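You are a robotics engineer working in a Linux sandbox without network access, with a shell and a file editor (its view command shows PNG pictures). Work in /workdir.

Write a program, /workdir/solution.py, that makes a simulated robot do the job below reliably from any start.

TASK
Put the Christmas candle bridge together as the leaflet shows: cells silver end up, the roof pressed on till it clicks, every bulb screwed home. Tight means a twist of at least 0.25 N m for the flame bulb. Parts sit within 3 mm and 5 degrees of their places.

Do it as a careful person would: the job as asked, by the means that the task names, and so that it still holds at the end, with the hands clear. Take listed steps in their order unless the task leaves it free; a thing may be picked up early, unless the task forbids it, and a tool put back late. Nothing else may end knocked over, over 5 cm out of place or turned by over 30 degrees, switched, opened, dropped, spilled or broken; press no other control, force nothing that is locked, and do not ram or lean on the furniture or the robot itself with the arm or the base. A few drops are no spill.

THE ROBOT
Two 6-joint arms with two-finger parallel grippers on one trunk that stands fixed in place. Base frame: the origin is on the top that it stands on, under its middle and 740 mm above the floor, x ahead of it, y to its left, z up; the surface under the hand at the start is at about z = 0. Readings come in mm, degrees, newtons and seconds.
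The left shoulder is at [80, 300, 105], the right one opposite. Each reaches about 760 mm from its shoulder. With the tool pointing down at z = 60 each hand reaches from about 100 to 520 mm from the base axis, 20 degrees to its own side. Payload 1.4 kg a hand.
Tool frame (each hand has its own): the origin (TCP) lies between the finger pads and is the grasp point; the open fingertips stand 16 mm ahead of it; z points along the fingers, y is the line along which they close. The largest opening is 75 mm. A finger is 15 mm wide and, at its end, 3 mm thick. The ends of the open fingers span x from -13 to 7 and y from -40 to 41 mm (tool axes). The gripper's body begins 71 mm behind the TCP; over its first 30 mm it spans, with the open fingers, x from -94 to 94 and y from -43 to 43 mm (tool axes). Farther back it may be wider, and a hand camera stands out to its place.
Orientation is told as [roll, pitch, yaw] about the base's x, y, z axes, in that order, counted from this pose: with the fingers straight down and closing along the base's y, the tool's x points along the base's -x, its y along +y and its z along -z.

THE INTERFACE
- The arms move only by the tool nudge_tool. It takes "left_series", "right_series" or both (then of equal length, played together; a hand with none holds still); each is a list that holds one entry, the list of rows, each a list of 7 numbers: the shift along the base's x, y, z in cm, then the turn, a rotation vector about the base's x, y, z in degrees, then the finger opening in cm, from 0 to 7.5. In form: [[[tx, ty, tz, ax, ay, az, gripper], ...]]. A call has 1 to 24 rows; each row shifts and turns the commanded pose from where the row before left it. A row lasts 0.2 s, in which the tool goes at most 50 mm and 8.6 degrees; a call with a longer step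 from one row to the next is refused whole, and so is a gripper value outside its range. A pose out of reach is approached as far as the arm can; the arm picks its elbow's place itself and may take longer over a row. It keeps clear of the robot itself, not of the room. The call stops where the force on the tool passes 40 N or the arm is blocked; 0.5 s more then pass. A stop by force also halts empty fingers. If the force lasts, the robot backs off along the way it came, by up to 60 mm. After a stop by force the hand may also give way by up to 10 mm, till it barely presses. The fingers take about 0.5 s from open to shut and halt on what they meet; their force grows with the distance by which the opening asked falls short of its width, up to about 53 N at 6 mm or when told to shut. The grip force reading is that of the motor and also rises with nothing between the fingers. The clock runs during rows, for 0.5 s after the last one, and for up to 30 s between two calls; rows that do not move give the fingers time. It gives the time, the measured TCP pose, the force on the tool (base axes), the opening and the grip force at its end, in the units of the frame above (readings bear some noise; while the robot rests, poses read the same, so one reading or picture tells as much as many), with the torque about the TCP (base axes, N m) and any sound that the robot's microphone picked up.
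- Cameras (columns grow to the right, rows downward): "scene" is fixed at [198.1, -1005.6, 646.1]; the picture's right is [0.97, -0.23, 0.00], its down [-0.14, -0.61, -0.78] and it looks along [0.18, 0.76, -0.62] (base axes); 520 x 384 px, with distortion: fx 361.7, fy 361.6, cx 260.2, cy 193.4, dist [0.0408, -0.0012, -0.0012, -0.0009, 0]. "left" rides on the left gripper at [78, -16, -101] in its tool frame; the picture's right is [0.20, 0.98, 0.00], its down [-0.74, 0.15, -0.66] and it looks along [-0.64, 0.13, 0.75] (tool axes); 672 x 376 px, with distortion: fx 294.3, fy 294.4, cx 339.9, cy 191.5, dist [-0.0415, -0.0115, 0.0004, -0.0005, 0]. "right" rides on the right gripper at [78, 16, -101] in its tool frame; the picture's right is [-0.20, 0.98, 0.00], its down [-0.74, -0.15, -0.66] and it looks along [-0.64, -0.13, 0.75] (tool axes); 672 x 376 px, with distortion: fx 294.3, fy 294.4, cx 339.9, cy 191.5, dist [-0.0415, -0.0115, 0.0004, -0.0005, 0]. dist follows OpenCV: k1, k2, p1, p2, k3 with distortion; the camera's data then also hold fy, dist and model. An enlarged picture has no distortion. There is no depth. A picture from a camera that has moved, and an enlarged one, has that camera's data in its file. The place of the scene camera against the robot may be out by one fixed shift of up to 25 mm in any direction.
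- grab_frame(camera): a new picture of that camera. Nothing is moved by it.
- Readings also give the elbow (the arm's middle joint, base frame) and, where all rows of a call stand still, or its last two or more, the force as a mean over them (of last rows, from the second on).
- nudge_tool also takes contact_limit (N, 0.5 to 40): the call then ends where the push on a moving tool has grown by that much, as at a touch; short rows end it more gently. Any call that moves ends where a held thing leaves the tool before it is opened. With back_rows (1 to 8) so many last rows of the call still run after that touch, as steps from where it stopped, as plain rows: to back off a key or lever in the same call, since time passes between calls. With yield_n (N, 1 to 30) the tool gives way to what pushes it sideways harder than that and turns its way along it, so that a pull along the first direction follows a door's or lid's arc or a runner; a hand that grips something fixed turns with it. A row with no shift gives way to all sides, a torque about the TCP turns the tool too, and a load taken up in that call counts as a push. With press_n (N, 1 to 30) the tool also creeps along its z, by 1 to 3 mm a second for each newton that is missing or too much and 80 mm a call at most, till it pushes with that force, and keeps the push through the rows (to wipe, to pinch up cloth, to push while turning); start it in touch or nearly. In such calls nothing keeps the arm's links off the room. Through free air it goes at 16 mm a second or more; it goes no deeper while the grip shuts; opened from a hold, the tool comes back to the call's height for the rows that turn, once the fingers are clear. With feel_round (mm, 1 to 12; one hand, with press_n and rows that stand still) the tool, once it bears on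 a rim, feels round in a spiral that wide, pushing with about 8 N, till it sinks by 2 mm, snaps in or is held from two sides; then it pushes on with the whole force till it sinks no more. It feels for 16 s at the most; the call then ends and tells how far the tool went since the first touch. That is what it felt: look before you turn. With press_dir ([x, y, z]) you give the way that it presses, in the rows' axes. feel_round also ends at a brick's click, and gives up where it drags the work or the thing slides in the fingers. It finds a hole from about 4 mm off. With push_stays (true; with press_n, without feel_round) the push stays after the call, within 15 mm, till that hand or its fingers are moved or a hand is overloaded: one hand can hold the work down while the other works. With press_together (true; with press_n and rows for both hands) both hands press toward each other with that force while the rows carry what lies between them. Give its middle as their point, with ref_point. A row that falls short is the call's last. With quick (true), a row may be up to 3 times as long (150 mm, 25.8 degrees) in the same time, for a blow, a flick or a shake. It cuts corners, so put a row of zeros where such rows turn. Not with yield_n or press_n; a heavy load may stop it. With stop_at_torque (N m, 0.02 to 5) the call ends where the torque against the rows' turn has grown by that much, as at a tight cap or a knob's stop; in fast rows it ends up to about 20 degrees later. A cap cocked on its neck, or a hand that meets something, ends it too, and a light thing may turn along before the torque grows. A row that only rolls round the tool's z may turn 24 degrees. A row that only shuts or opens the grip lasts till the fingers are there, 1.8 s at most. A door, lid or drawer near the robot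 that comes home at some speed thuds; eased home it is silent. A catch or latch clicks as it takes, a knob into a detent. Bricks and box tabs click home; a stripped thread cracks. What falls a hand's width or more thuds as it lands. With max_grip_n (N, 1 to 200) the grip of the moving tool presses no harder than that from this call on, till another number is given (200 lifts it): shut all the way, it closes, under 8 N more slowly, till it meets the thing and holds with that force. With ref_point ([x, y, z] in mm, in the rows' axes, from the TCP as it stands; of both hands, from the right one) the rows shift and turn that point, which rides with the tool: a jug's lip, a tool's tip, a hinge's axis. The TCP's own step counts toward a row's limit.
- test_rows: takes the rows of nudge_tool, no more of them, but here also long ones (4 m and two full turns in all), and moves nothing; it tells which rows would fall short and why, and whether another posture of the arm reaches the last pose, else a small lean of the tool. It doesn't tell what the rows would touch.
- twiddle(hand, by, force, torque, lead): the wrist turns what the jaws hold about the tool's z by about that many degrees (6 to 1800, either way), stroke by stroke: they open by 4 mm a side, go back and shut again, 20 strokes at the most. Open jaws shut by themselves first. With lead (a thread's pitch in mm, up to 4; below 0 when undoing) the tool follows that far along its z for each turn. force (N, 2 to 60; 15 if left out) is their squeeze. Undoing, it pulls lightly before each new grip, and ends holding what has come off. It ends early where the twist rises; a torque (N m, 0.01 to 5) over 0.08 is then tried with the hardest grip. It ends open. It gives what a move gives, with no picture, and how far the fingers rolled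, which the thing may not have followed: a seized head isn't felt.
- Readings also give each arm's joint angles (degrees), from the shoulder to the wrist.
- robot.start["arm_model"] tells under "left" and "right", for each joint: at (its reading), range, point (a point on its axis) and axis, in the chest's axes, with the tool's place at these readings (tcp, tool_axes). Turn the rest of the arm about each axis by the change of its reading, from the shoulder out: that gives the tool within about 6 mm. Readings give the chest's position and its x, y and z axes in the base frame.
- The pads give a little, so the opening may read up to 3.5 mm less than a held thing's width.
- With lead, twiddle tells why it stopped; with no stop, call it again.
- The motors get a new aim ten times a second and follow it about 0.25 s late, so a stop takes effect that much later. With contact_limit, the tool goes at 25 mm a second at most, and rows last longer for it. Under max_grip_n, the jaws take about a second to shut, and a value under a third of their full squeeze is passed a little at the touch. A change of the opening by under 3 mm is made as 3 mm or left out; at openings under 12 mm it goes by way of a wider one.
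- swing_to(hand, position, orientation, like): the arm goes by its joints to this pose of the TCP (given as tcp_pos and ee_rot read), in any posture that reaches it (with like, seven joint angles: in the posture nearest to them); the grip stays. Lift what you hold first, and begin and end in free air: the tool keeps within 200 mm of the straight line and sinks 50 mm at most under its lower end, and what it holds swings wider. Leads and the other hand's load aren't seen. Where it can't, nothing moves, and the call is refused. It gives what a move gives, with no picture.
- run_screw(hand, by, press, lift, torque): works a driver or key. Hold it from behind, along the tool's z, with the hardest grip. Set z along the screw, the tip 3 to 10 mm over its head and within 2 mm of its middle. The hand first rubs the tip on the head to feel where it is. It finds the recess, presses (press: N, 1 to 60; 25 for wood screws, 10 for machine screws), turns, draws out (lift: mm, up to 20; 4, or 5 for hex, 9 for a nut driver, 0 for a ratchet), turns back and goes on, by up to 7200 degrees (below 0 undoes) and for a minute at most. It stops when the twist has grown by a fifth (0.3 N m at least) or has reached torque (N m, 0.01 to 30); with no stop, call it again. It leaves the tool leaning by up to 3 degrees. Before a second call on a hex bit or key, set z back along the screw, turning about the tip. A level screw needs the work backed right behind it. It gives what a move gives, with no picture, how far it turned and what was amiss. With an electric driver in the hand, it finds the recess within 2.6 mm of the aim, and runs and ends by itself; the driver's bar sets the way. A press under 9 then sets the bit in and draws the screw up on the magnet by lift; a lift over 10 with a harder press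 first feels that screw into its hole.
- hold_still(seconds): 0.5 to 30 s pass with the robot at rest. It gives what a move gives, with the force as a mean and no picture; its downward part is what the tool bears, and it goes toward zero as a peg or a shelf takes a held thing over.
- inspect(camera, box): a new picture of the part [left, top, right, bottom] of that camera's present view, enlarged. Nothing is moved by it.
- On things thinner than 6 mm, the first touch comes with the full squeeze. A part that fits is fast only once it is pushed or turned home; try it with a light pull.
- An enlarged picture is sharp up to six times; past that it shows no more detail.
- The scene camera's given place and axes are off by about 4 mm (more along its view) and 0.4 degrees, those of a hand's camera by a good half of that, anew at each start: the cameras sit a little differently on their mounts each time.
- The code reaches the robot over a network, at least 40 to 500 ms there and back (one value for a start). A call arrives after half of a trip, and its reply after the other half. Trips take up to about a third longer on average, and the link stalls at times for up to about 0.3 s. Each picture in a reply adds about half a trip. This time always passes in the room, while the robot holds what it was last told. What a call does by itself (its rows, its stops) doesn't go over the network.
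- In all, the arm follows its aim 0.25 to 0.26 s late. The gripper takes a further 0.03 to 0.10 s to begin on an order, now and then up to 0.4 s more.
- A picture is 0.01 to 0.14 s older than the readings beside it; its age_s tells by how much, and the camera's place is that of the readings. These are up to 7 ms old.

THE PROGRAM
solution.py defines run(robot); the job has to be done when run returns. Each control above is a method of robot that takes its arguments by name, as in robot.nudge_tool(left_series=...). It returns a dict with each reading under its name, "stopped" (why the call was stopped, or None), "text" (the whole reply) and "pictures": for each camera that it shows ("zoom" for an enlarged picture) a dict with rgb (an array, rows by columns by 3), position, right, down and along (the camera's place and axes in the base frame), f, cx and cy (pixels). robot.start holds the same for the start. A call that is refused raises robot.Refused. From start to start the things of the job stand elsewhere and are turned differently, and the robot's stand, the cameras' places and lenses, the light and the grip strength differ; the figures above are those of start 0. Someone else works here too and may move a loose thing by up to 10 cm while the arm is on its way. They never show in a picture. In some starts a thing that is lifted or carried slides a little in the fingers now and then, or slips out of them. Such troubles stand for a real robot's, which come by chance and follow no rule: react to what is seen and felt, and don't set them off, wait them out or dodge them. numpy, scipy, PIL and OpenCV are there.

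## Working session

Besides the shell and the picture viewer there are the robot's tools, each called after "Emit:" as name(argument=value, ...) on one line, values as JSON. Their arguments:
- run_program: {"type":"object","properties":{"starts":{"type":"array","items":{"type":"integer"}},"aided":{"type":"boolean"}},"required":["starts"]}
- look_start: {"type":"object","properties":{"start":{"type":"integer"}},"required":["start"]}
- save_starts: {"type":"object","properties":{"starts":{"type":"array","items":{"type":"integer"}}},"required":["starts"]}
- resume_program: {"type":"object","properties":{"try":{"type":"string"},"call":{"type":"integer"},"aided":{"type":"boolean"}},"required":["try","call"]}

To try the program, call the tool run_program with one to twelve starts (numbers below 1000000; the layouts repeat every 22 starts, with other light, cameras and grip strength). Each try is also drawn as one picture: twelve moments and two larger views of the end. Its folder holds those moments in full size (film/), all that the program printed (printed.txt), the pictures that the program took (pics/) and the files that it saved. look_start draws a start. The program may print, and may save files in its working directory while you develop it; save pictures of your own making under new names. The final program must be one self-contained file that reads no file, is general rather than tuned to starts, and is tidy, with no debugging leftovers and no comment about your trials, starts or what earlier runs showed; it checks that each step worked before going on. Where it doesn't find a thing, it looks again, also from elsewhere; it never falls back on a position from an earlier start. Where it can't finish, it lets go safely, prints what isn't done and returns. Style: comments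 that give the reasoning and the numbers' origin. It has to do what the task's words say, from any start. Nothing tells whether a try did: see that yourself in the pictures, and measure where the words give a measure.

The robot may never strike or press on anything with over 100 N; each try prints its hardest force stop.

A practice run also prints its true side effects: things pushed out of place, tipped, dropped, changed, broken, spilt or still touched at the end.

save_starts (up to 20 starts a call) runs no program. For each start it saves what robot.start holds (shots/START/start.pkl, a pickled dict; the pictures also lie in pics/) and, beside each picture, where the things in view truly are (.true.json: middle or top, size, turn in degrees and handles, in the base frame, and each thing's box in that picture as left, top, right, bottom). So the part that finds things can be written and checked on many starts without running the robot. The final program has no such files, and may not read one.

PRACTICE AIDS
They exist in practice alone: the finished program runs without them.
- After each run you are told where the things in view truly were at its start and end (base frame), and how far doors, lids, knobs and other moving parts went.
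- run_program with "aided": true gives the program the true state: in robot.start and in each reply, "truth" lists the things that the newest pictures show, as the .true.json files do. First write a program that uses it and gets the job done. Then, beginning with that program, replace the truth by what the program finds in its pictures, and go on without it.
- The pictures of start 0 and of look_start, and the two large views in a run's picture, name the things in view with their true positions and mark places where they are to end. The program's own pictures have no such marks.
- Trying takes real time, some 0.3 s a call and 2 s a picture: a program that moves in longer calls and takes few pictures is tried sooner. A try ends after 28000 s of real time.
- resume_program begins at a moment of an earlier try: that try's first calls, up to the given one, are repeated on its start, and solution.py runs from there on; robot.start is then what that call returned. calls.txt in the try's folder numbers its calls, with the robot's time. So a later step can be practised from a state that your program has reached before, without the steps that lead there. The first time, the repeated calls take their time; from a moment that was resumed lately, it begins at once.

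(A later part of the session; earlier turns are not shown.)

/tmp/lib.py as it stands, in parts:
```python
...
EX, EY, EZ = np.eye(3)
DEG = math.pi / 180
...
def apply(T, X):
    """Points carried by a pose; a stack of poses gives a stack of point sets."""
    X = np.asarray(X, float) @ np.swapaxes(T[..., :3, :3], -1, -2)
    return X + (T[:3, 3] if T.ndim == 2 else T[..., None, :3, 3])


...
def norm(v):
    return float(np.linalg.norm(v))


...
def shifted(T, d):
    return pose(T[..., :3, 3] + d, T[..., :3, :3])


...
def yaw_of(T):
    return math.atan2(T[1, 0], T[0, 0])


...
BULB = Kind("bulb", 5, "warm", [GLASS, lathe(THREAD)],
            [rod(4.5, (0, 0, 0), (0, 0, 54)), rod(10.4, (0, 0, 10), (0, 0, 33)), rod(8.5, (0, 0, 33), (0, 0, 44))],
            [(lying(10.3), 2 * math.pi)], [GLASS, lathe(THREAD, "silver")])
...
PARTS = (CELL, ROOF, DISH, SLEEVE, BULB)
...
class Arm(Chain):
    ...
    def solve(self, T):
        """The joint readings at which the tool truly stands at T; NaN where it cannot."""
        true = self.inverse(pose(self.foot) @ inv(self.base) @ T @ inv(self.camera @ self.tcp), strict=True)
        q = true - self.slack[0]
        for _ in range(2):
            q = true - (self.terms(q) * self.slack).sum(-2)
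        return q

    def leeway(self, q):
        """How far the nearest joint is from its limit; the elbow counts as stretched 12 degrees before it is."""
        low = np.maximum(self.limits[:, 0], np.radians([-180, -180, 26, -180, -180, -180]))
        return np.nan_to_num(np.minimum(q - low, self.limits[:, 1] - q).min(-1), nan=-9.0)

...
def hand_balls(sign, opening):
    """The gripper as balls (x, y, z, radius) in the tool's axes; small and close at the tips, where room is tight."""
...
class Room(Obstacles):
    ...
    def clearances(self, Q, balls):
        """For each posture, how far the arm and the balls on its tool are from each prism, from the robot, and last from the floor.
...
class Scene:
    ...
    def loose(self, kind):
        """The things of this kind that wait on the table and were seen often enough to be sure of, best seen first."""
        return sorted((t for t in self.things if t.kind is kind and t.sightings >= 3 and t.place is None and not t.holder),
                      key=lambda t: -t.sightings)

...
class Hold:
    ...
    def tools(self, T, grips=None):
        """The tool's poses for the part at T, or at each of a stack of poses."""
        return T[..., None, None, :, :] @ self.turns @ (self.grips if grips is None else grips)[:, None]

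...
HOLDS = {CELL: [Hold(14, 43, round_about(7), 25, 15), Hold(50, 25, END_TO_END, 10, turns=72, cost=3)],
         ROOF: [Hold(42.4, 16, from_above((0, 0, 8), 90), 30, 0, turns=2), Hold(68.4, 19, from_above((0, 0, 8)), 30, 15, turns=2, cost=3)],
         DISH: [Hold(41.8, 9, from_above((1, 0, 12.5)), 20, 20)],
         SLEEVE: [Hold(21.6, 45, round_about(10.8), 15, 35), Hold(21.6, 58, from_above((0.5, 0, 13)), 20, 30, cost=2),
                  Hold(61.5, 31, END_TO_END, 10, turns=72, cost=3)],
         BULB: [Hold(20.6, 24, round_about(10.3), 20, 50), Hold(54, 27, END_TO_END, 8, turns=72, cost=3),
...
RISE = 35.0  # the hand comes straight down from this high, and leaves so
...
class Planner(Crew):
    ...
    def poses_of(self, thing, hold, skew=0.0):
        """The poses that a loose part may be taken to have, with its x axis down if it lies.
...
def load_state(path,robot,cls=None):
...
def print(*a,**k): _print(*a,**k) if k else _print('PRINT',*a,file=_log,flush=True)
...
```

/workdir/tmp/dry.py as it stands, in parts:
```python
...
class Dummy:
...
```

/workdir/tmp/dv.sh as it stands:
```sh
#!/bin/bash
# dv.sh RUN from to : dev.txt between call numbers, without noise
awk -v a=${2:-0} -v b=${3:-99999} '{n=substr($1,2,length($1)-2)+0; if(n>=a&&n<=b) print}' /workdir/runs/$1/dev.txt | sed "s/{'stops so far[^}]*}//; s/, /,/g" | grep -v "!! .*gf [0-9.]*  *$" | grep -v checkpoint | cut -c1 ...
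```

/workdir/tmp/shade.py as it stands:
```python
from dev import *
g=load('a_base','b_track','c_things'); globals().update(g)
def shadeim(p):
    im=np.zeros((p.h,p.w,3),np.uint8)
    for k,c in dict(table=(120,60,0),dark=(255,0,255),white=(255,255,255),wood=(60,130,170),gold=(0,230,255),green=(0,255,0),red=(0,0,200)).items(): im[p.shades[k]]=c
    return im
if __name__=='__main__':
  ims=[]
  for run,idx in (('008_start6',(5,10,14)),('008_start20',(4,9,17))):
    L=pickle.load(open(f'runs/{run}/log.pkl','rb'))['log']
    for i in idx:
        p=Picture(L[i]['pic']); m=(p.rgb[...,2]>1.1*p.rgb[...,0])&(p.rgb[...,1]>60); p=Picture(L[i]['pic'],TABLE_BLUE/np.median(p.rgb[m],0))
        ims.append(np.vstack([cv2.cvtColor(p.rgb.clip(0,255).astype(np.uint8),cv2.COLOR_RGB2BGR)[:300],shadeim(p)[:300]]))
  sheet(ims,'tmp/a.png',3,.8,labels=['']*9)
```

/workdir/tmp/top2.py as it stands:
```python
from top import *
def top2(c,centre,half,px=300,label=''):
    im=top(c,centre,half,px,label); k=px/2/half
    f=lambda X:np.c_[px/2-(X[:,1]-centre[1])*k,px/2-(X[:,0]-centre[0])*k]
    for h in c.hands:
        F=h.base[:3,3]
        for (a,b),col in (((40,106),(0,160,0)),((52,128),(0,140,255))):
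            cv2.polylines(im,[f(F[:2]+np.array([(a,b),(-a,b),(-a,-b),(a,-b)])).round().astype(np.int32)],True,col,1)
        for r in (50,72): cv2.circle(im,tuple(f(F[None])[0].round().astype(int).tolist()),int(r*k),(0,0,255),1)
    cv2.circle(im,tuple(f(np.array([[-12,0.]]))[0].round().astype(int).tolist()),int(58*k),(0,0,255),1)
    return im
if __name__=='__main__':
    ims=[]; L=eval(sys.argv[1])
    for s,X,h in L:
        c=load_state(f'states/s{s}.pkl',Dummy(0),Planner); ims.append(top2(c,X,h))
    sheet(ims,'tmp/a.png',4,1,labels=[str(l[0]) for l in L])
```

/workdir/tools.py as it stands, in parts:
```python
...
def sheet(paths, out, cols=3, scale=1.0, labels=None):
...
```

View /workdir/tmp/a.png

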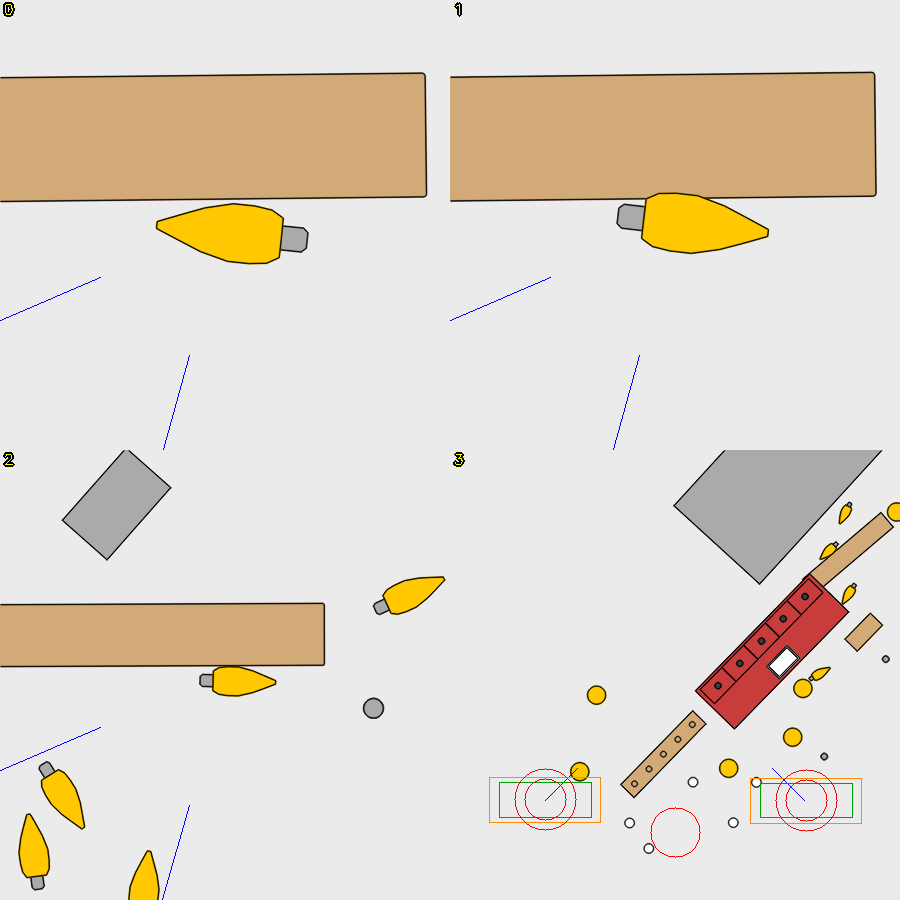

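```bash
cd /workdir && W=160 tmp/dv.sh 033_start68 1290 1320 | head -50; cat > tmp/t68b.py <<'E'
from rs import *
for p in ('runs/033_start68/state1300.pkl','runs/033_start68/state1316.pkl','states/s2.pkl'):
    c=load_state(p,Dummy(0),Job)
    t=min(c.loose(BULB),key=lambda t:norm(t.T[:2,3]-(349,-390)))
    hand=[h for h in c.hands if h.hand=='right'][0]
    for hold in HOLDS[BULB]:
        poses=c.poses_of(t,hold); tools=hold.tools(poses)
        flat=tools.reshape(-1,4,4); ok=(np.abs(flat[:,2,1])<0.36)&(flat[:,2,2]<0.3)
        Q=hand.solve(shifted(flat[ok],np.linspace(0,RISE,3)[:,None,None]*EZ)); lee=hand.leeway(Q).min(0)/DEG
        good=lee>2.5
        room=c.room(hand,[t]); cl=room.clearances(Q[:,good].reshape(-1,6),hand_balls(hand.sign,hold.width+12)).reshape(3,good.sum(),-1).min(0)
        m=cl.min(1); o=np.argsort(-m)[:4]; idx=np.flatnonzero(ok)[good]
        print(p[-13:],hold.width,good.sum(),[(round(m[k],1),int(cl[k].argmin()-cl.shape[1]),np.unravel_index(idx[k],tools.shape[:3])[1:],round(math.degrees(math.acos(-flat[idx[k],2,2])))) for k in o])
E
./py tmp/t68b.py
```

```text
[1294]   twist -40 F[-2.0,1.8,10.0] M[-0.18,-0.04,0.07] gap 19.6 gf 35.1  
[1295]   twist -40 F[-4.3,1.9,5.6] M[0.18,0.06,0.64] gap 20.0 gf 36.4  
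[1298]   examine bulb 4 109/113 46/52 [-1.0,-0.4,0.2] [0.0,0.1] bridge [4.2,-1.7,-0.3]
[1300] == bulb 3
[1300] search () {'most': 25}
[1304]   astray [0.3,-0.5,5.2,-0.5,-0.6,0.1] F[0.2,-0.7,-0.5] M[-0.02,-0.01,0.01] gap 41.8 gf 0.0  
[1310] searched cell:0 roof:0 dish:0 sleeve:0 bulb:1 bulb strip:1 peg strip:1 cell block:1
[1310] choose bulb 3 1 cost inf stations
[1310] TROUBLE no bulb can be reached ['achieve','attempt','fetch','plan']
[1311] search (array([ 146.4313223 ,-125.3507524 , 223.82542901]),) {'least': 1,'most': 6}
[1313] searched cell:0 roof:0 dish:0 sleeve:0 bulb:1 bulb strip:1 peg strip:1 cell block:1
[1313] == bulb 3
[1313] choose bulb 3 1 cost inf stations
[1313] TROUBLE no bulb can be reached ['achieve','attempt','fetch','plan']
[1314] search (array([ 86.06372909, -6.84903954,187.88252834]),) {'least': 1,'most': 6}
[1316] searched cell:0 roof:0 dish:0 sleeve:0 bulb:1 bulb strip:1 peg strip:1 cell block:1
[1316] == bulb 3
[1316] choose bulb 3 1 cost inf stations
[1316] TROUBLE no bulb can be reached ['achieve','attempt','fetch','plan']Traceback (most recent call last):
  File "/workdir/tmp/t68b.py", line 4, in <module>
    t=min(c.loose(BULB),key=lambda t:norm(t.T[:2,3]-(349,-390)))
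ValueError: min() iterable argument is empty
```

```bash
cd /workdir && sed -i "s#t=min(c.loose(BULB)#t=min([t for t in c.things if t.kind is BULB and t.place is None]#" tmp/t68b.py && ./py tmp/t68b.py; cat src/g_scene.py
```

```text
state1300.pkl 20.6 204 [(np.float64(-3.6), -29, (np.int64(11), np.int64(16)), 21), (np.float64(-3.6), -29, (np.int64(12), np.int64(16)), 23), (np.float64(-3.6), -29, (np.int64(14), np.int64(16)), 28), (np.float64(-3.6), -29, (np.int64(13), np.int64(16)), 25)]
state1300.pkl 54 85 [(np.float64(1.8), -29, (np.int64(8), np.int64(13)), 25), (np.float64(1.2), -29, (np.int64(5), np.int64(12)), 30), (np.float64(1.2), -1, (np.int64(5), np.int64(11)), 35), (np.float64(1.1), -1, (np.int64(8), np.int64(12)), 30)]
state1300.pkl 15 426 [(np.float64(-3.4), -29, (np.int64(5), np.int64(17)), 31), (np.float64(-3.4), -29, (np.int64(84), np.int64(35)), 31), (np.float64(-3.6), -29, (np.int64(8), np.int64(17)), 26), (np.float64(-3.6), -29, (np.int64(11), np.int64(16)), 28)]
state1316.pkl 20.6 183 [(np.float64(-3.6), -29, (np.int64(9), np.int64(20)), 21), (np.float64(-3.6), -29, (np.int64(10), np.int64(20)), 20), (np.float64(-3.6), -29, (np.int64(11), np.int64(20)), 21), (np.float64(-3.6), -29, (np.int64(8), np.int64(20)), 22)]
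state1316.pkl 54 85 [(np.float64(0.4), -1, (np.int64(3), np.int64(62)), 40), (np.float64(-0.1), -1, (np.int64(3), np.int64(63)), 45), (np.float64(-0.2), -29, (np.int64(3), np.int64(61)), 35), (np.float64(-0.6), -29, (np.int64(0), np.int64(63)), 45)]
state1316.pkl 15 395 [(np.float64(-2.2), -29, (np.int64(47), np.int64(1)), 36), (np.float64(-2.3), -29, (np.int64(50), np.int64(1)), 31), (np.float64(-2.5), -29, (np.int64(53), np.int64(1)), 27), (np.float64(-2.6), -29, (np.int64(56), np.int64(1)), 22)]
states/s2.pkl 20.6 170 [(np.float64(-3.6), -35, (np.int64(9), np.int64(20)), 21), (np.float64(-3.6), -35, (np.int64(10), np.int64(20)), 20), (np.float64(-3.6), -35, (np.int64(11), np.int64(20)), 21), (np.float64(-3.6), -35, (np.int64(8), np.int64(20)), 22)]
states/s2.pkl 54 89 [(np.float64(2.6), -35, (np.int64(0), np.int64(59)), 25), (np.float64(2.3), -1, (np.int64(0), np.int64(60)), 30), (np.float64(2.1), -35, (np.int64(1), np.int64(63)), 45), (np.float64(2.1), -35, (np.int64(0), np.int64(58)), 20)]
states/s2.pkl 15 369 [(np.float64(-2.1), -35, (np.int64(62), np.int64(1)), 14), (np.float64(-2.1), -35, (np.int64(27), np.int64(19)), 14), (np.float64(-2.1), -35, (np.int64(59), np.int64(1)), 18), (np.float64(-2.2), -35, (np.int64(65), np.int64(1)), 11)]


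# ---------------------------------------------------------------- keeping track of what is where

class Scene:
    """The things on the table, kept up to date from the hands' pictures."""
    CELL_SIZE = 6.0  # of the floor map

    def __init__(self, robot):
        self.robot, self.belief = robot, Belief()
        self.hands = [Hand(robot, name, self.belief) for name in HANDS]
        self.gains = {name: balance(data) for name, data in robot.start["pictures"].items()}
        self.things, self.bridge, self.leaflet, self.site = [], None, None, None

    def loose(self, kind):
        """The things of this kind that wait on the table and were seen often enough to be sure of, best seen first."""
        return sorted((t for t in self.things if t.kind is kind and t.sightings >= 3 and t.place is None and not t.holder),
                      key=lambda t: -t.sightings)

    def placed(self):
        return [t for t in self.things if t.place is not None]

    def where(self, thing):
        if thing.holder:
            return thing.holder.tool() @ thing.grip
        return thing.T if thing.place is None else self.bridge.T @ thing.place

    def forget(self, thing):
        if thing in self.things:
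            self.things.remove(thing)
        self.belief.remove(thing)

    def picture(self, hand, data, opening=None):
        pic = Picture(data, self.gains[hand.hand])
        hand.note_picture(pic)
        return hand.lens(pic, opening)

    def others(self, pic, thing):
        """What may hide part of the thing."""
        eye, found = pic.T[:3, 3], []
        ray = apply(self.where(thing), thing.kind.centre) - eye
        there = [(t.kind, self.where(t)) for t in self.things + [self.leaflet] * bool(self.leaflet) if t is not thing]
        for kind, T in there + [(LINK, pose(X)) for hand in self.hands for X in arm_balls(*hand.links(hand.q)[1:])[0]]:
            to = apply(T, kind.centre) - eye
            if norm(to - ray * np.clip(to @ ray / (ray @ ray), 0, 1)) < kind.radius + thing.kind.radius:
                found.append((kind.pieces, T))
        return found

    def fit(self, pic, thing, S, begin=None, pieces=None, widest=16):
        """Fit the thing's edges, searching as far as the covariance S lets its corners stray."""
        T, kind = self.where(thing), thing.kind
        scale = pic.scale(T[:3, 3])
        stray = math.sqrt(np.trace(S[:3, :3]) / 2 + np.trace(S[3:, 3:]) * kind.radius ** 2 / 3) * min(scale, 5.0)
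        reach = min(max(2 + 2 * stray, 3) if begin is None else max(0.13 * kind.radius * min(scale, 5.0), 4), widest)
        reaches = np.geomspace(reach, 2, 2 + int(reach / 4.5)).round().astype(int)
        pieces = pieces or (kind.close if pic.enlarged else kind.pieces)
        return fit_edges([(pic, self.others(pic, thing))], pieces, T, S, reaches, begin)

    def colours(self, pic, thing, T):
        """Of the pixels where its body should show at T: the shares in its own colour and in the table's, and their number."""
        mask = cv2.erode(pic.paint(pic.blank(), thing.kind.body, T), np.ones((3, 3), np.uint8))
        v, u = np.nonzero(mask & (pic.covered == 0))
        step = 1 + len(u) // 150
        v, u = v[::step], u[::step]
        rays, depth = pic.rays(np.c_[u, v]), np.full((2, len(u)), np.inf)
        for pieces, S in [(thing.kind.pieces, T), *self.others(pic, thing)]:
            for s in pieces:
                if isinstance(s, Solid):
                    row = int(S is not T or s not in thing.kind.body)
                    depth[row] = np.minimum(depth[row], s.entry(apply(inv(S), pic.T[:3, 3]), rays @ S[:3, :3]))
        v, u = v[depth[0] < depth[1]], u[depth[0] < depth[1]]
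        if len(u) == 0:
            return 0.0, 0.0, 0
        return pic.shades[thing.kind.shade][v, u].mean(), pic.shades["table"][v, u].mean(), len(u) * step

    def track(self, hand, pic, thing, begin=None):
        """Look for a thing where it should be. True if it is there, False if it is not, None if the picture cannot tell."""
        H, S = self.belief.seen_from(hand, thing)
        fit = self.fit(pic, thing, S, begin)
        own, table, count = self.colours(pic, thing, fit.T)
        step = gap(thing.T, fit.T)
        if fit.hits >= 10 and fit.share > 0.55 and own > 0.35 and step @ np.linalg.solve(S, step) < 40:
            self.belief.absorb(H, S, step, fit.info)
            pic.T = hand.eye()
            thing.sightings, thing.misses = thing.sightings + 1, 0
            self.snap(thing)
            if thing.kind is PEG_STRIP and has_holes(pic, thing.T):
                thing.kind = BULB_STRIP
            return True
        own, table, count = self.colours(pic, thing, thing.T)
        return False if count > 40 and (table > 0.5 or own < 0.2) else None

    def snap(self, thing):
        """Once a thing's height and tilt are plain, and they are those of a rest, it is taken to rest exactly so."""
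        doubt = self.belief.doubt(thing)
        if not 0.3 ** 2 < doubt[2, 2] < 1.6 ** 2 or thing.sightings < 3:
            return
        for rest, _ in thing.kind.rests:
            up = thing.T[:3, :3] @ rest[2, :3]
            centre = apply(thing.T, thing.kind.centre)
            T = turned(thing.T, rotvec(turn_between(up, EZ)), centre)
            drop = T[2, 3] - rest[2, 3]
            if angle(up, EZ) < 5 * DEG and abs(drop) < 2.6:
                self.belief.pin(None, thing, shifted(T, -drop * EZ), spread((300, 300, 0.25), (0.3, 0.3, 60)))

    def add(self, kind, T):
        thing = Thing(kind, T)
        self.belief.add(thing, first_doubt(kind, T))
        self.things.append(thing)
        return thing

    def on_the_table(self, pic, X):
        """Whether a thing could stand at X and be seen there."""
        eye, p, M = pic.T[:3, 3], apply(inv(self.site), X), inv(self.leaflet.T)
        return ((TABLE[0] < p[:2]).all() and (p[:2] < TABLE[1]).all() and norm(X - eye) < 750 and norm(X[:2]) > 60
                and not any((np.abs(X - hand.base[:3, 3])[:2] < (42, 108)).all() for hand in self.hands)
                and not LEAFLET.pieces[0].hides(apply(M, eye), apply(M, X[None]))[0])

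    def explained(self, pic, missed=(), colours=None):
        """The pixels on known things, or on their pieces of these colours."""
        mask = pic.blank()
        for thing in self.things:
            if thing not in missed:
                pic.paint(mask, [s for s in thing.kind.pieces if not colours or s.colour in colours], self.where(thing))
        return pic.grown(mask, 2) > 0

    def discover(self, hand, pic, missed):
        """Find things in the holders' seats, and in the patches of colour that no known thing explains."""
        for thing in [t for t in self.things if t.kind.seats and t not in missed]:
            for kind, at in thing.kind.seats:
                T = thing.T @ pose(at)
                if (not any(norm(self.where(t)[:3, 3] - T[:3, 3]) < 15 for t in self.things if t.kind is kind and t not in missed)
                        and self.colours(pic, Thing(kind, T), T)[0] > 0.3):
                    self.admit(hand, pic, [(kind, T)], missed)
        paper = pic.paint(pic.blank(), LEAFLET.pieces, self.leaflet.T) > 0
        for shade, kinds, alike in (("wood", HOLDERS, ("wood", "yellow")), ("dark", [ROOF], None), ("green", [CELL], ("green",)),
                                    ("white", [SLEEVE], ("white", "silver", "slate", None)),
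                                    ("gold", [DISH, BULB], ("yellow",)), ("warm", [DISH, BULB], ("wood", "yellow"))):
            patches = pic.shades[shade] & ~self.explained(pic, missed, alike) & (pic.covered == 0)
            votes = np.where(patches, 1, np.where(self.explained(pic, missed) | (pic.covered > 0), -0.2, -1)).astype(np.float32)
            _, _, stats, centres = cv2.connectedComponentsWithStats(patches.astype(np.uint8) if shade == "green" else pic.grown(pic.grown(patches & ~paper, -1), 1))
            for (_, _, w, h, area), uv in zip(stats[1:], centres[1:]):
                X = pic.on_level(uv, 15)
                fitting = [k for k in kinds if 0.2 < area / pic.scale(X) ** 2 / k.face < (6 if k in PARTS else 2.2)]
                if fitting and self.on_the_table(pic, X):
                    matches = [(score, k, T) for k in fitting for T, score in match_outline(pic, k, votes, uv, max(w, h) / 2)]
                    self.admit(hand, pic, [m[1:] for m in sorted(matches, key=lambda m: -m[0])[:3] if m[0] > 0.45], missed)

    def admit(self, hand, pic, matches, missed):
        """Take the match whose edges bear it out best for a new thing; it replaces one that was not found there."""
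        things, best, best_score = self.things, None, 0
        self.things = [t for t in things if t not in missed]
        for kind, T in matches:
            if pic.shows(pic.project(apply(T, kind.inside))).mean() > 0.85:
                trial = Thing(kind, T)
                fit = self.fit(pic, trial, first_doubt(kind, T), T)
                own, _, count = self.colours(pic, trial, fit.T)
                pure = own > (0.45 if kind is CELL else 0.62)  # a cell is so slim that its surroundings bleed into it
                score = fit.hits - 0.6 * fit.total
                if fit.hits >= 12 and fit.share > 0.68 and score > best_score and pure and count > 8 and abs(fit.T[2, 3] - T[2, 3]) < 22:
                    best, best_score = (kind, T, fit.T), score
        self.things = things
        if best:
            kind, T, fitted = best
            for old in [t for t in missed if t in things and t.kind.shade == kind.shade]:
                if norm(apply(old.T, old.kind.centre) - apply(fitted, kind.centre)) < 0.8 * max(kind.radius, old.kind.radius):
                    self.forget(old)
            thing = self.add(kind, T)
            if not self.track(hand, pic, thing, fitted):
                self.forget(thing)

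    def track_bridge(self, hand, pic):
        if pic.shows(pic.project(apply(self.bridge.T, STEPS))).sum() < 2 and pic.shades["red"].mean() < 0.04:
            return None
        seen = self.track(hand, pic, self.bridge)
        if not seen and not pic.enlarged:
            T, score = find_bridge(pic)
            if score > 0.5:
                seen = self.track(hand, pic, self.bridge, T)
            if score > 0.5 and not seen:  # it may have been pushed
                sure = self.belief.P.copy()
                self.belief.loosen(self.bridge, first_doubt(BRIDGE, T))
                seen = self.track(hand, pic, self.bridge, T)
                if not seen:
                    self.belief.P = sure
        return seen

    def study(self, hand, pic):
        """Take in a picture. Returns the things that it shows."""
        seen = [self.bridge] if self.track_bridge(hand, pic) else []
        if self.leaflet is None:
            return seen
        missed = []
        for thing in sorted(self.things, key=lambda t: -t.sightings):
            centre = apply(thing.T, thing.kind.centre)
            if thing is self.bridge or thing.holder or thing.place is not None or norm(centre - pic.T[:3, 3]) > 750:
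                continue
            if not pic.shows(pic.project(apply(thing.T, thing.kind.inside))).any():
                continue
            found = self.track(hand, pic, thing)
            (seen if found else missed).append(thing)
            thing.misses += found is False
        if not pic.enlarged:
            before = set(self.things)
            self.discover(hand, pic, missed)
            seen += [t for t in self.things if t not in before]
        for thing in missed:
            if thing.misses > (thing.sightings > 2):
                self.forget(thing)
        # Where two entries have run together, the smaller or less seen one was the other thing, or a part of it.
        for thing in seen:
            X = apply(thing.T, thing.kind.inside)
            for other in self.things:
                seated = thing.T[2, 2] > 0.9 and any(kind is thing.kind for kind, _ in other.kind.seats)
                size = round(other.kind.radius / thing.kind.radius - 1)
                if other is not thing and not seated and (size, other.sightings) >= (0, thing.sightings * (size == 0)):
                    Y = apply(inv(self.where(other)), X)
                    if norm(Y[0]) < 2 * other.kind.radius + 60 and (other.kind.pieces[0].distance(Y) < 0).mean() > 0.33:
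                        self.forget(thing)
                        break
        return [t for t in seen if t in self.things]

    def find_leaflet(self, pics):
        """Lay the pictures on the table's plane; the leaflet's front edge is where the table gives way to paper."""
        xs, ys = (np.arange(lo, hi, self.CELL_SIZE) for lo, hi in TABLE.T)
        X = apply(self.site, np.stack(np.meshgrid(xs, ys, [0.0], indexing="ij"), -1)[:, :, 0])
        table, paper = np.zeros((2, len(xs), len(ys)))
        for pic in pics:
            uv = pic.project(X)
            ok = pic.shows(uv) & (np.linalg.norm(X - pic.T[:3, 3], axis=-1) < 750)
            u, v = np.round(uv[ok]).astype(int).T
            table[ok] += pic.shades["table"][v, u]
            paper[ok] += pic.shades["white"][v, u]
        votes = np.clip(paper, 0, 1) - np.clip(table, 0, 2)
        best, best_score = None, -9e9
        x, y = np.meshgrid(np.arange(-12, 13) * self.CELL_SIZE, np.arange(-44, 45) * self.CELL_SIZE, indexing="ij")
        for yaw in np.arange(-14, 15, 2) * DEG:
            ahead, aside = x * math.cos(yaw) + y * math.sin(yaw), np.abs(y * math.cos(yaw) - x * math.sin(yaw))
            stencil = 1.5 * ((0 < ahead) & (ahead < 30) & (aside < 212)) - 0.5 * ((np.abs(ahead) < 30) & (aside < 250))
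            _, score, _, (j, i) = cv2.minMaxLoc(cv2.filter2D(votes, -1, stencil, borderType=cv2.BORDER_CONSTANT))
            if score > best_score:
                best, best_score = self.site @ on_table(xs[i], ys[j], yaw), score
        self.leaflet = Thing(LEAFLET, best)


def first_doubt(kind, T):
    """How far a match may be off. Parts may stand on something or lean against it; round ones need no roll."""
    if kind not in PARTS:
        return spread((60, 60, 0.05), (0.02, 0.02, 10))
    tilt = 3 if T[2, 2] > 0.9 else 14
    return spread((40, 40, 7 if kind is SLEEVE else 4), 0) + spread(0, (tilt, tilt, 10 if kind is ROOF else 0.01), T[:3, :3])


def has_holes(pic, T):
    """The two strips have nearly one outline, but the bulbs' one has holes, a third as bright as the wood between them."""
    holes, wood = (pic.project(apply(T, [(0, y, 17.8) for y in row])) for row in (ROW, (ROW[1:] + ROW[:-1]) / 2))
    holes, wood = (pic.rgb[(*np.round(uv[pic.shows(uv)]).astype(int).T[::-1], 0)] for uv in (holes, wood))
    return len(holes) > 2 and len(wood) > 1 and np.median(holes) < 0.47 * np.median(wood)


def find_bridge(pic):
    """The bridge's pose from one picture alone, and its score."""
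    red = pic.shades["red"]
    # Bare table speaks against the bridge; anything else may be an arm in front of it.
    votes = np.where(red, 1, np.where(pic.shades["table"], -1, -0.3)).astype(np.float32) * (pic.covered == 0)
    _, _, stats, centres = cv2.connectedComponentsWithStats(pic.grown(red, 1))
    found = [(None, 0.0)]
    for k in 1 + np.argsort(-stats[1:, cv2.CC_STAT_AREA])[:2]:
        X = pic.on_level(centres[k], 30)
        if norm(X[:2]) < 900 and stats[k, cv2.CC_STAT_AREA] > 0.12 * BRIDGE.face * pic.scale(X) ** 2:
            found += match_outline(pic, BRIDGE, votes, centres[k], 60 * pic.scale(X))
    return max(found, key=lambda f: f[1])
```

```bash
cd /workdir && ./py tmp/plan1.py 20; cat > tmp/t20.py <<'E'
from top2 import *
c=load_state('states/s20.pkl',Dummy(0),Job)
hand=[h for h in c.hands if h.hand=='right'][0]
print('leaflet',c.leaflet.T[:3,3].round(),round(yaw_of(c.leaflet.T)/DEG),'bridge',c.bridge.T[:3,3].round())
for t in c.things: print(t.kind.name,apply(t.T,t.kind.centre).round(),t.T[:3,2].round(2), round(norm((apply(t.T,t.kind.centre)-hand.foot)[:2])))
for t in c.loose(BULB):
    X=apply(t.T,BULB.centre)
    if X[0]<500: continue
    for hold in HOLDS[BULB]:
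      for skew in (0,22*DEG):
        poses=c.poses_of(t,hold,skew)
        if not len(poses): continue
        tools=hold.tools(poses)
        flat=tools.reshape(-1,4,4); ok=(np.abs(flat[:,2,1])<0.36)&(flat[:,2,2]<0.3)
        Q=hand.solve(shifted(flat[ok],np.linspace(0,RISE,3)[:,None,None]*EZ)); lee=hand.leeway(Q).min(0)/DEG
        good=lee>2.5
        if not good.any(): print(X.round(),hold.width,round(skew/DEG),'no IK'); continue
        room=c.room(hand,[t]+[u for u in c.things if u.kind in PARTS]); cl=room.clearances(Q[:,good].reshape(-1,6),hand_balls(hand.sign,hold.width+12)).reshape(3,good.sum(),-1).min(0)
        m=cl.min(1); o=np.argsort(-m)[:3]; idx=np.flatnonzero(ok)[good]
        print(X.round(),hold.width,round(skew/DEG),good.sum(),[(float(round(m[k],1)),int(cl[k].argmin()-cl.shape[1]),round(math.degrees(math.acos(-flat[idx[k],2,2])))) for k in o])
sheet([top2(c,(600,-430),230,700)],'tmp/a.png',1,1)
E
./py tmp/t20.py
```

```text
20 22s [r45 0] | [r0 0] | [r-70 0] | bulb 2 FAIL [[728.0, -581.0, 10.0], [749.0, -404.0, 11.0], [656.0, -374.0, 10.0]] | bulb 4 FAIL [[728.0, -581.0, 10.0], [749.0, -404.0, 11.0], [656.0, -374.0, 10.0]] | bulb 3 FAIL [[728.0, -581.0, 10.0], [749.0, -404.0, 11.0], [656.0, -374.0, 10.0]]
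leaflet [ 730. -338.   -0.] 48 bridge [ 429. -199.   -0.]
bridge [ 406. -223.   78.] [0. 0. 1.] 354
cell [ 163. -344.   25.] [ 0. -0.  1.] 112
bulb [ 725. -392.   11.] [-0.89  0.46  0.  ] 671
bulb [ 539. -400.   11.] [-0.85  0.53  0.  ] 489
sleeve [104. -40.  31.] [-0.  0.  1.] 263
dish [ 207. -271.    5.] [-0. -0.  1.] 150
peg strip [168.  28.  17.] [ 0. -0.  1.] 345
bulb strip [ 633. -399.    9.] [-0. -0.  1.] 581
sleeve [ 103. -187.   31.] [-0.  0.  1.] 121
sleeve [  10. -134.   31.] [ 0. -0.  1.] 174
bulb [ 703. -590.   10.] [-0.94 -0.34  0.  ] 705
dish [ 728. -511.   10.] [-0.01  0.01  1.  ] 700
dish [128. 221.   6.] [ 0. -0.  1.] 526
dish [305. 182.   6.] [-0. -0.  1.] 541
bulb [ 638. -354.   10.] [-0.69  0.72  0.  ] 580
sleeve [-50.  62.  31.] [ 0. -0.  1.] 378
sleeve [  9. 106.  31.] [ 0. -0.  1.] 409
dish [ 320. -295.    6.] [-0. -0.  1.] 260
bulb [ 354. -333.   10.] [ 0.5  -0.87  0.  ] 296
dish [ 136. -123.    6.] [-0. -0.  1.] 192
cell block [ 450. -435.   11.] [-0. -0.  1.] 413
cell [ 388. -486.   24.] [-0. -0.  1.] 377
roof [ 572. -595.   20.] [ 0.02 -0.02  1.  ] 591
[ 539. -400.   11.] 20.6 0 78 [(3.8, -1, 35), (3.8, -1, 30), (3.8, -1, 40)]
[ 539. -400.   11.] 20.6 22 161 [(3.8, -1, 35), (3.8, -1, 30), (3.8, -1, 40)]
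[ 539. -400.   11.] 54 0 169 [(-4.0, -27, 10), (-4.0, -27, 20), (-4.0, -27, 15)]
[ 539. -400.   11.] 15 0 96 [(3.7, -1, 10), (3.1, -27, 10), (3.1, -27, 15)]
[ 703. -590.   10.] 20.6 0 25 [(-42.4, -1, 66), (-53.9, -1, 71), (-64.6, -1, 75)]
[ 703. -590.   10.] 20.6 22 46 [(-18.9, -1, 57), (-28.6, -1, 60), (-30.7, -1, 62)]
[ 703. -590.   10.] 54 0 17 [(-71.6, -1, 80), (-78.0, -1, 80), (-81.9, -1, 85)]
[ 703. -590.   10.] 15 0 no IK
[ 725. -392.   11.] 20.6 0 55 [(-9.1, -8, 51), (-9.3, -8, 53), (-9.8, -8, 57)]
[ 725. -392.   11.] 20.6 22 106 [(-2.2, -6, 53), (-11.8, -8, 53), (-13.2, -6, 57)]
[ 725. -392.   11.] 54 0 no IK
[ 725. -392.   11.] 15 0 no IK
[ 638. -354.   10.] 20.6 0 62 [(-4.0, -8, 46), (-4.0, -8, 51), (-4.2, -8, 40)]
[ 638. -354.   10.] 20.6 22 145 [(-4.6, -8, 25), (-4.6, -8, 28), (-4.6, -8, 32)]
[ 638. -354.   10.] 54 0 64 [(-1.3, -8, 40), (-2.2, -8, 45), (-2.9, -8, 50)]
[ 638. -354.   10.] 15 0 27 [(-4.0, -8, 35), (-4.0, -8, 35), (-4.0, -8, 35)]
```

View /workdir/tmp/a.png

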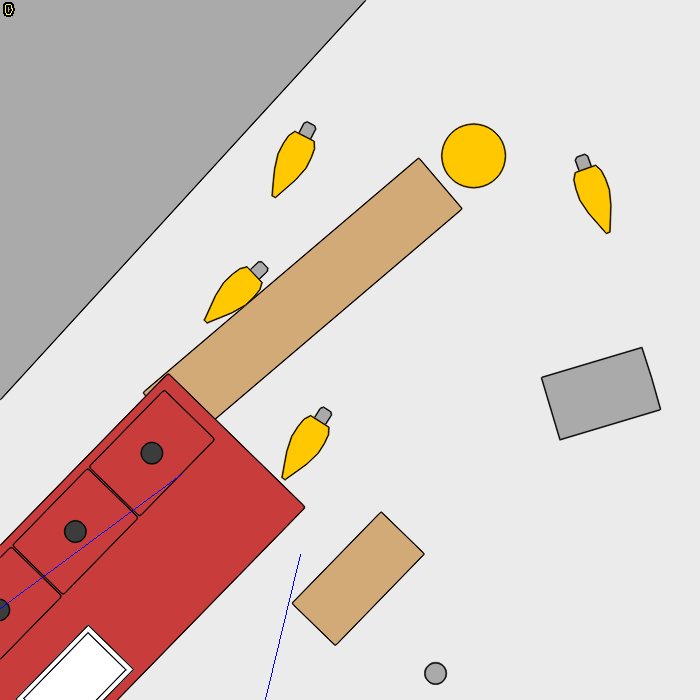

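```bash
cd /workdir && W=170 tmp/dv.sh 033_start84 180 215; W=170 tmp/dv.sh 033_start84 1018 1035; ls runs/033_start84/*.pkl | tr '\n' ' '; cat tmp/hooks.py | head -120
```

```text
[180]   swing [-1.3,-2.0,-0.7] tilt [0.4,0.8] F[-3.9,-5.5,2.5] M[0.19,-0.09,0.01] gap 42.6 gf 26.3  
[181]   swing [-1.8,-2.8,-2.1] tilt [0.5,1.2] F[-3.8,-6.7,3.8] M[0.26,-0.08,-0.01] gap 42.6 gf 26.0  
[182]   swing [-2.2,-3.3,-2.5] tilt [0.6,1.2] F[1.1,2.0,11.4] M[0.12,-0.2,0.03] gap 42.6 gf 26.6  
[183]   sight [-1.3,-2.9,-1.2] tilt [0.3,0.4] 115/141 174/182 
[184]   swing [0.6,-1.5,2.7] tilt [-0.0,-0.1] F[-0.3,-1.2,-1.8] M[-0.03,-0.03,-0.01] gap 42.6 gf 26.8  
[185]   sight [-0.4,-1.7,2.6] tilt [0.1,-0.1] 84/135 127/194 
[187]   sight [-0.2,-1.4,2.4] tilt [-0.1,-0.2] 103/135 191/196 
[189]   sight [0.2,1.2,5.3] tilt [-0.5,-0.8] 101/134 194/199 
[190]   swing [0.4,2.0,0.4] tilt [-0.3,-0.6] F[-3.5,-5.2,-1.7] M[-0.01,0.02,0.01] gap 42.6 gf 27.1  
[191]   swing [0.7,2.1,-1.6] tilt [-0.2,-0.4] F[-3.9,-5.4,-1.7] M[0.04,-0.02,0.02] gap 42.6 gf 26.6  
[192]   swing [-0.2,0.7,-4.8] tilt [0.0,-0.1] F[1.9,2.5,0.6] M[-0.06,0.05,-0.03] gap 42.6 gf 26.2  
[193]   sight [0.0,0.6,-4.3] tilt [-0.1,0.1] 83/135 176/181 
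[194]   !! right F[3.1,2.2,9.9] M[0.0,0.11,-0.01] gap 42.6 gf 26.4  {'heard': 'snap'}
[194]   press 8 (4,) 3.1 [-0.1,0.6,-7.4] tilt [-0.3,-0.3] F[3.1,2.2,9.9] M[0.0,0.11,-0.01] gap 42.6 gf 26.4  {'heard': 'snap'}
[195]   sight [0.5,0.6,-6.4] tilt [-0.3,0.2] 82/135 176/178 
[198]   examine the roof 146/167 254/262 [0.4,-0.2,0.2] [-0.7,2.0] bridge [-0.4,-2.2,-0.2]
[198] == dish 1
[198] choose dish 1 5 cost 1.5 
[198] take dish right [262.0,250.0,-0.0] tilt 0 lean 35 w 41.8
[198] TROUBLE no free way ['attempt','fetch','take','go']
[198] search (array([349.30852713, 93.81113756, 83.98898983]),) {'least': 1,'most': 6}
[198] TROUBLE no free way ['recover','search','look_from','go']
[199] searched cell:0 roof:0 dish:5 sleeve:5 bulb:5 bulb strip:1 peg strip:1 cell block:1
[199] == dish 1
[199] choose dish 1 5 cost 1.6 
[199] take dish left [485.0,457.0,-0.0] tilt 0 lean 25 w 41.8
[199] TROUBLE no free way ['take','use','park','go']
[199] search (array([349.27971025, 93.83920338, 83.43069276]),) {'least': 1,'most': 6}
[199] TROUBLE no free way ['recover','search','look_from','go']
[200] searched cell:0 roof:0 dish:5 sleeve:5 bulb:5 bulb strip:1 peg strip:1 cell block:1
[200] == dish 1
[200] choose dish 1 5 cost 1.6 
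[200] take dish left [240.0,554.0,-0.0] tilt 0 lean 25 w 41.8
[200] TROUBLE no free way ['take','use','park','go']
[200] search (array([349.20652513, 93.5485152 , 82.87221054]),) {'least': 1,'most': 6}
[200] TROUBLE no free way ['recover','search','look_from','go']
[201] searched cell:0 roof:0 dish:5 sleeve:5 bulb:5 bulb strip:1 peg strip:1 cell block:1
[201] == dish 1
[201] choose dish 1 5 cost 1.6 
[201] take dish left [595.0,288.0,-0.0] tilt 0 lean 25 w 41.8
[214]   taken [0.8,0.1,0.0,0.2,-0.5,-0.2] 335/338 F[-0.1,0.6,-2.0] M[-0.01,-0.04,0.04] gap 39.5 gf 16.6  
[214] thread dish 1 lean 24
[1022]   press 3 (7,) 6.6  F[1.5,0.1,-1.8] M[-0.01,0.03,0.07] gap 19.8 gf 16.8  
[1025] choose bulb 4 2 cost 0.0 
[1025] take bulb right [152.0,-168.0,11.0] tilt 86 lean 50 w 20.6
[1028] TROUBLE the way down to the bulb is not free ['attempt','fetch','take']
[1029] search (array([ 175.8362855 ,-188.18050256,  57.56542151]),) {'least': 1,'most': 6}
[1031] searched cell:0 roof:0 dish:0 sleeve:0 bulb:2 bulb strip:1 peg strip:1 cell block:1
[1031] == bulb 4
[1031] choose bulb 4 2 cost 3.5 
[1031] take bulb right [152.0,-168.0,10.0] tilt 90 lean 70 w 20.6
runs/033_start84/log.pkl runs/033_start84/state1031.pkl runs/033_start84/state1153.pkl runs/033_start84/state119.pkl runs/033_start84/state198.pkl runs/033_start84/state199.pkl runs/033_start84/state200.pkl runs/033_start84/state201.pkl runs/033_start84/state257.pkl runs/033_start84/state289.pkl runs/033_start84/state327.pkl runs/033_start84/state377.pkl runs/033_start84/state400.pkl runs/033_start84/state438.pkl runs/033_start84/state480.pkl runs/033_start84/state502.pkl runs/033_start84/state530.pkl runs/033_start84/state57.pkl runs/033_start84/state603.pkl runs/033_start84/state726.pkl runs/033_start84/state843.pkl runs/033_start84/state93.pkl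 runs/033_start84/state968.pkl 
# ---- development only: logging by wrapping; everything goes to dev.txt, important lines to the print
_log=open('dev.txt','w')
def say(c,*a): print(f'[{len(c.robot.log)+c.robot.first}]',*a,file=_log,flush=True)
_print=print
def tell(c,*a): say(c,*a); _print(*a)
def print(*a,**k): _print(*a,**k) if k else _print('PRINT',*a,file=_log,flush=True)
def checkpoint(c):
    n=len(c.robot.log)+c.robot.first; dump_state(c,f'state{n}.pkl'); say(c,'checkpoint',n,'t',max(h.reply['t'] for h in c.hands),'cpu',round(time.process_time()))
def wrap_(cls,name,after=None,before=None):
    f=getattr(cls,name)
    def g(self,*a,**k):
        if before: before(self,*a,**k)
        r=f(self,*a,**k)
        if after: after(self,r,*a,**k)
        return r
    setattr(cls,name,g)
_C=[]
def extras(r): return {k:v for k,v in r.items() if not k.startswith(('left_','right_','chest','text','pictures','truth','stopped','arm_model','stops so far')) and k!='t' and 'joints allow' not in k}
def status(h): return f"F{f2(h.reading('ft_force'),1)} M{f2(h.reading('ft_torque'))} gap {h.reading('finger_gap')} gf {h.reading('finger_force')} {h.reply['stopped'] or ''} {extras(h.reply) or ''}"
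def off_(c,hand,goal):
    M=c.offset(hand,goal); return f"{f2(M[:3,3]-goal.depth*EZ,1)} tilt {f2(np.degrees(M[:2,2]),1)}"
def lean_of(G): return round(math.degrees(math.atan2(-G[2,0],-G[2,2])))
def g6(a,b): return f2(gap(a,b)*[1,1,1,57.3,57.3,57.3],1)
def _enl(c,pic,*a,**k): c.pic=pic
wrap_(Crew,'enlarged',_enl)
def _fit(c,fit,pic,thing,*a,**k): c.__dict__.setdefault('fits',{})[thing.kind.name]=f'{fit.hits}/{fit.total}'
wrap_(Scene,'fit',_fit)
def _sight(c,r,hand,goal):
    say(c,'  sight',off_(c,hand,goal),c.fits[hand.load.kind.name],c.fits['bridge'],'' if r else 'NOT FOUND'); snapshot(c,c.pic,[hand.load,c.bridge],'sight')
wrap_(Fitter,'sight',_sight)
def _w0(c,hand,pic): c.g1=hand.load.grip
def _w(c,r,hand,pic):
    d=gap(c.g1,hand.load.grip)
    if norm(d[:3])>2.5 or norm(d[3:])>4*DEG: say(c,'  SLID',g6(c.g1,hand.load.grip))
wrap_(Handler,'watch',_w,_w0)
def _goal(c,hand,goal): c.goal=goal; say(c,'thread',goal.name,'lean',lean_of(inv(hand.load.grip)))
wrap_(Fitter,'thread',None,_goal)
def _press(h,r,force,*k):
    c=_C[0]; say(c,'  press',force,k or '',round(r,1),off_(c,h,c.goal) if h.load and getattr(c,'goal',None) else '',status(h))
wrap_(Hand,'press',_press)
def _take0(c,hand,t,hold,P,G): c.goal=None; say(c,'take',t.kind.name,hand.hand,f2(t.T[:3,3],0),'tilt',round(angle(t.T[:3,2],EZ)/DEG),'lean',lean_of(inv(P)@G),'w',hold.width); c.g0=inv(G)@P
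def _take(c,r,hand,t,*a): say(c,'  taken',g6(c.g0,t.grip),c.fits[t.kind.name],status(hand)); snapshot(c,c.pic,[t],'held')
wrap_(Handler,'take',_take,_take0)
wrap_(Handler,'lay',None,lambda c,h,T:(setattr(c,'goal',None),say(c,'lay',f2(T[:3,3],0))))
wrap_(Planner,'choose',lambda c,r,things,goal,**k:say(c,'choose',goal.name,len(things),'cost',round(r[0][0],1),'stations' if r[1] else ''))
wrap_(Planner,'strokes',lambda c,r,*a:say(c,'strokes',r[0].hand,'lean',5*r[1],'stroke',round(r[3]/DEG)))
wrap_(Hand,'twist',lambda h,r,X,turn:say(_C[0],'  twist',round(turn/DEG),status(h)))
def _peer(c,r,hand,t):
    if not r: say(c,'  peer failed',c.fits.get(t.kind.name)); snapshot(c,c.pic,[t],'peerfail')
wrap_(Handler,'peer',_peer)
def _ex(c,M,hand,goal,hs):
    say(c,'  examine',goal.name,c.fits.get(goal.kind.name),c.fits['bridge'],'NONE' if M is None else f'{f2(M[:3,3],1)} {f2(np.degrees(M[:2,2]),1)}','bridge',f2(gap(c.site,c.bridge.T)[[0,1,5]]*[1,1,57.3],1)); snapshot(c,c.pic,[c.parts[goal],c.bridge],'done')
wrap_(Fitter,'examine',_ex)
def _stop(h,aims):
    if h.reply['stopped'] or extras(h.reply): say(_C[0],'  !!',h.hand,status(h)[:400])
wrap_(Hand,'note',None,_stop)
def _fol(h,r,Q,speed=45,still=2,**k):
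    d=gap(h.forward(Q[-1]),h.forward(h.q))
    if still and (norm(d[:3])>4.5 or norm(d[3:])>2*DEG): say(_C[0],'  astray',f2(d*[1,1,1,57,57,57],1),status(h))
wrap_(Hand,'follow',_fol)
def _tj(h,r,dq):
    c=_C[0]
    if h.load and getattr(c,'goal',None) and not dq[2]: say(c,'  swing',off_(c,h,c.goal),status(h))
wrap_(Hand,'turn_joints',_tj)
def census(c): return ' '.join(f'{k.name}:{len(c.loose(k))}' for k in PARTS+HOLDERS)
wrap_(Crew,'search',lambda c,r,*a,**k:say(c,'searched',census(c)),lambda c,*a,**k:say(c,'search',a,k))
def _att(c,goal): say(c,'==',goal.name); checkpoint(c); c.robot.save()
wrap_(Job,'attempt',None,_att)
_ti=Trouble.__init__
def _tr(s,*a):
    _ti(s,*a)
    if _C: say(_C[0],'TROUBLE',*a,[f.name for f in traceback.extract_stack()[-6:-1] if f.name!='g'])
Trouble.__init__=_tr
_begin=begin
def begin(*a):
    c=_begin(*a); _C[:]=[c]; return c
_dump=dump_state
def dump_state(c,path): c.__dict__.pop('pic',None); _dump(c,path)
def verdict(c):
    R=c.robot; R.truth={}; r=R.grab_frame(camera='scene'); p=Picture(r['pictures']['scene'])
    if not R.truth: return
    for s in STEPS:
        u,v=p.project(apply(c.bridge.T,s+(-20,0,20))); R.inspect(camera='scene',box=[int(u-22),int(v-30),int(u+22),int(v+30)])
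    want={'green cell':[43,43],'cottage roof':[67],'drip dish':[46,46,70,70,94],'candle sleeve':[74,74,98,98,122],'flame bulb':[124,124,148,148,172]}; out=[]
    for n,zs in want.items():
        L=[t for (m,x),t in R.truth.items() if m==n and (np.abs(apply(inv(c.bridge.T),x)[:2]-(-34,0))<(70,190)).all()]; U=[]
        for t in L:
            if not any(norm(np.subtract(t['centre'],u['centre']))<8 for u in U): U.append(t)
        U.sort(key=lambda t:t['centre'][2])
        if len(U)!=len(zs) or any(abs(t['centre'][2]-z)>1.5 or (t['tilt']>3 and (n!='candle sleeve' or t['tilt']<177)) for t,z in zip(U,zs)): out.append(f"{n} {[(round(t['centre'][2]),t['tilt']) for t in U]}")
    tell(c,'VERDICT',out or 'all in place')
_nt=[]
def _tr(s,*a):
    _ti(s,*a); _nt.append(a)
    if _C: say(_C[0],'TROUBLE',*a,[f.name for f in traceback.extract_stack()[-6:-1] if f.name!='g'])
Trouble.__init__=_tr
```

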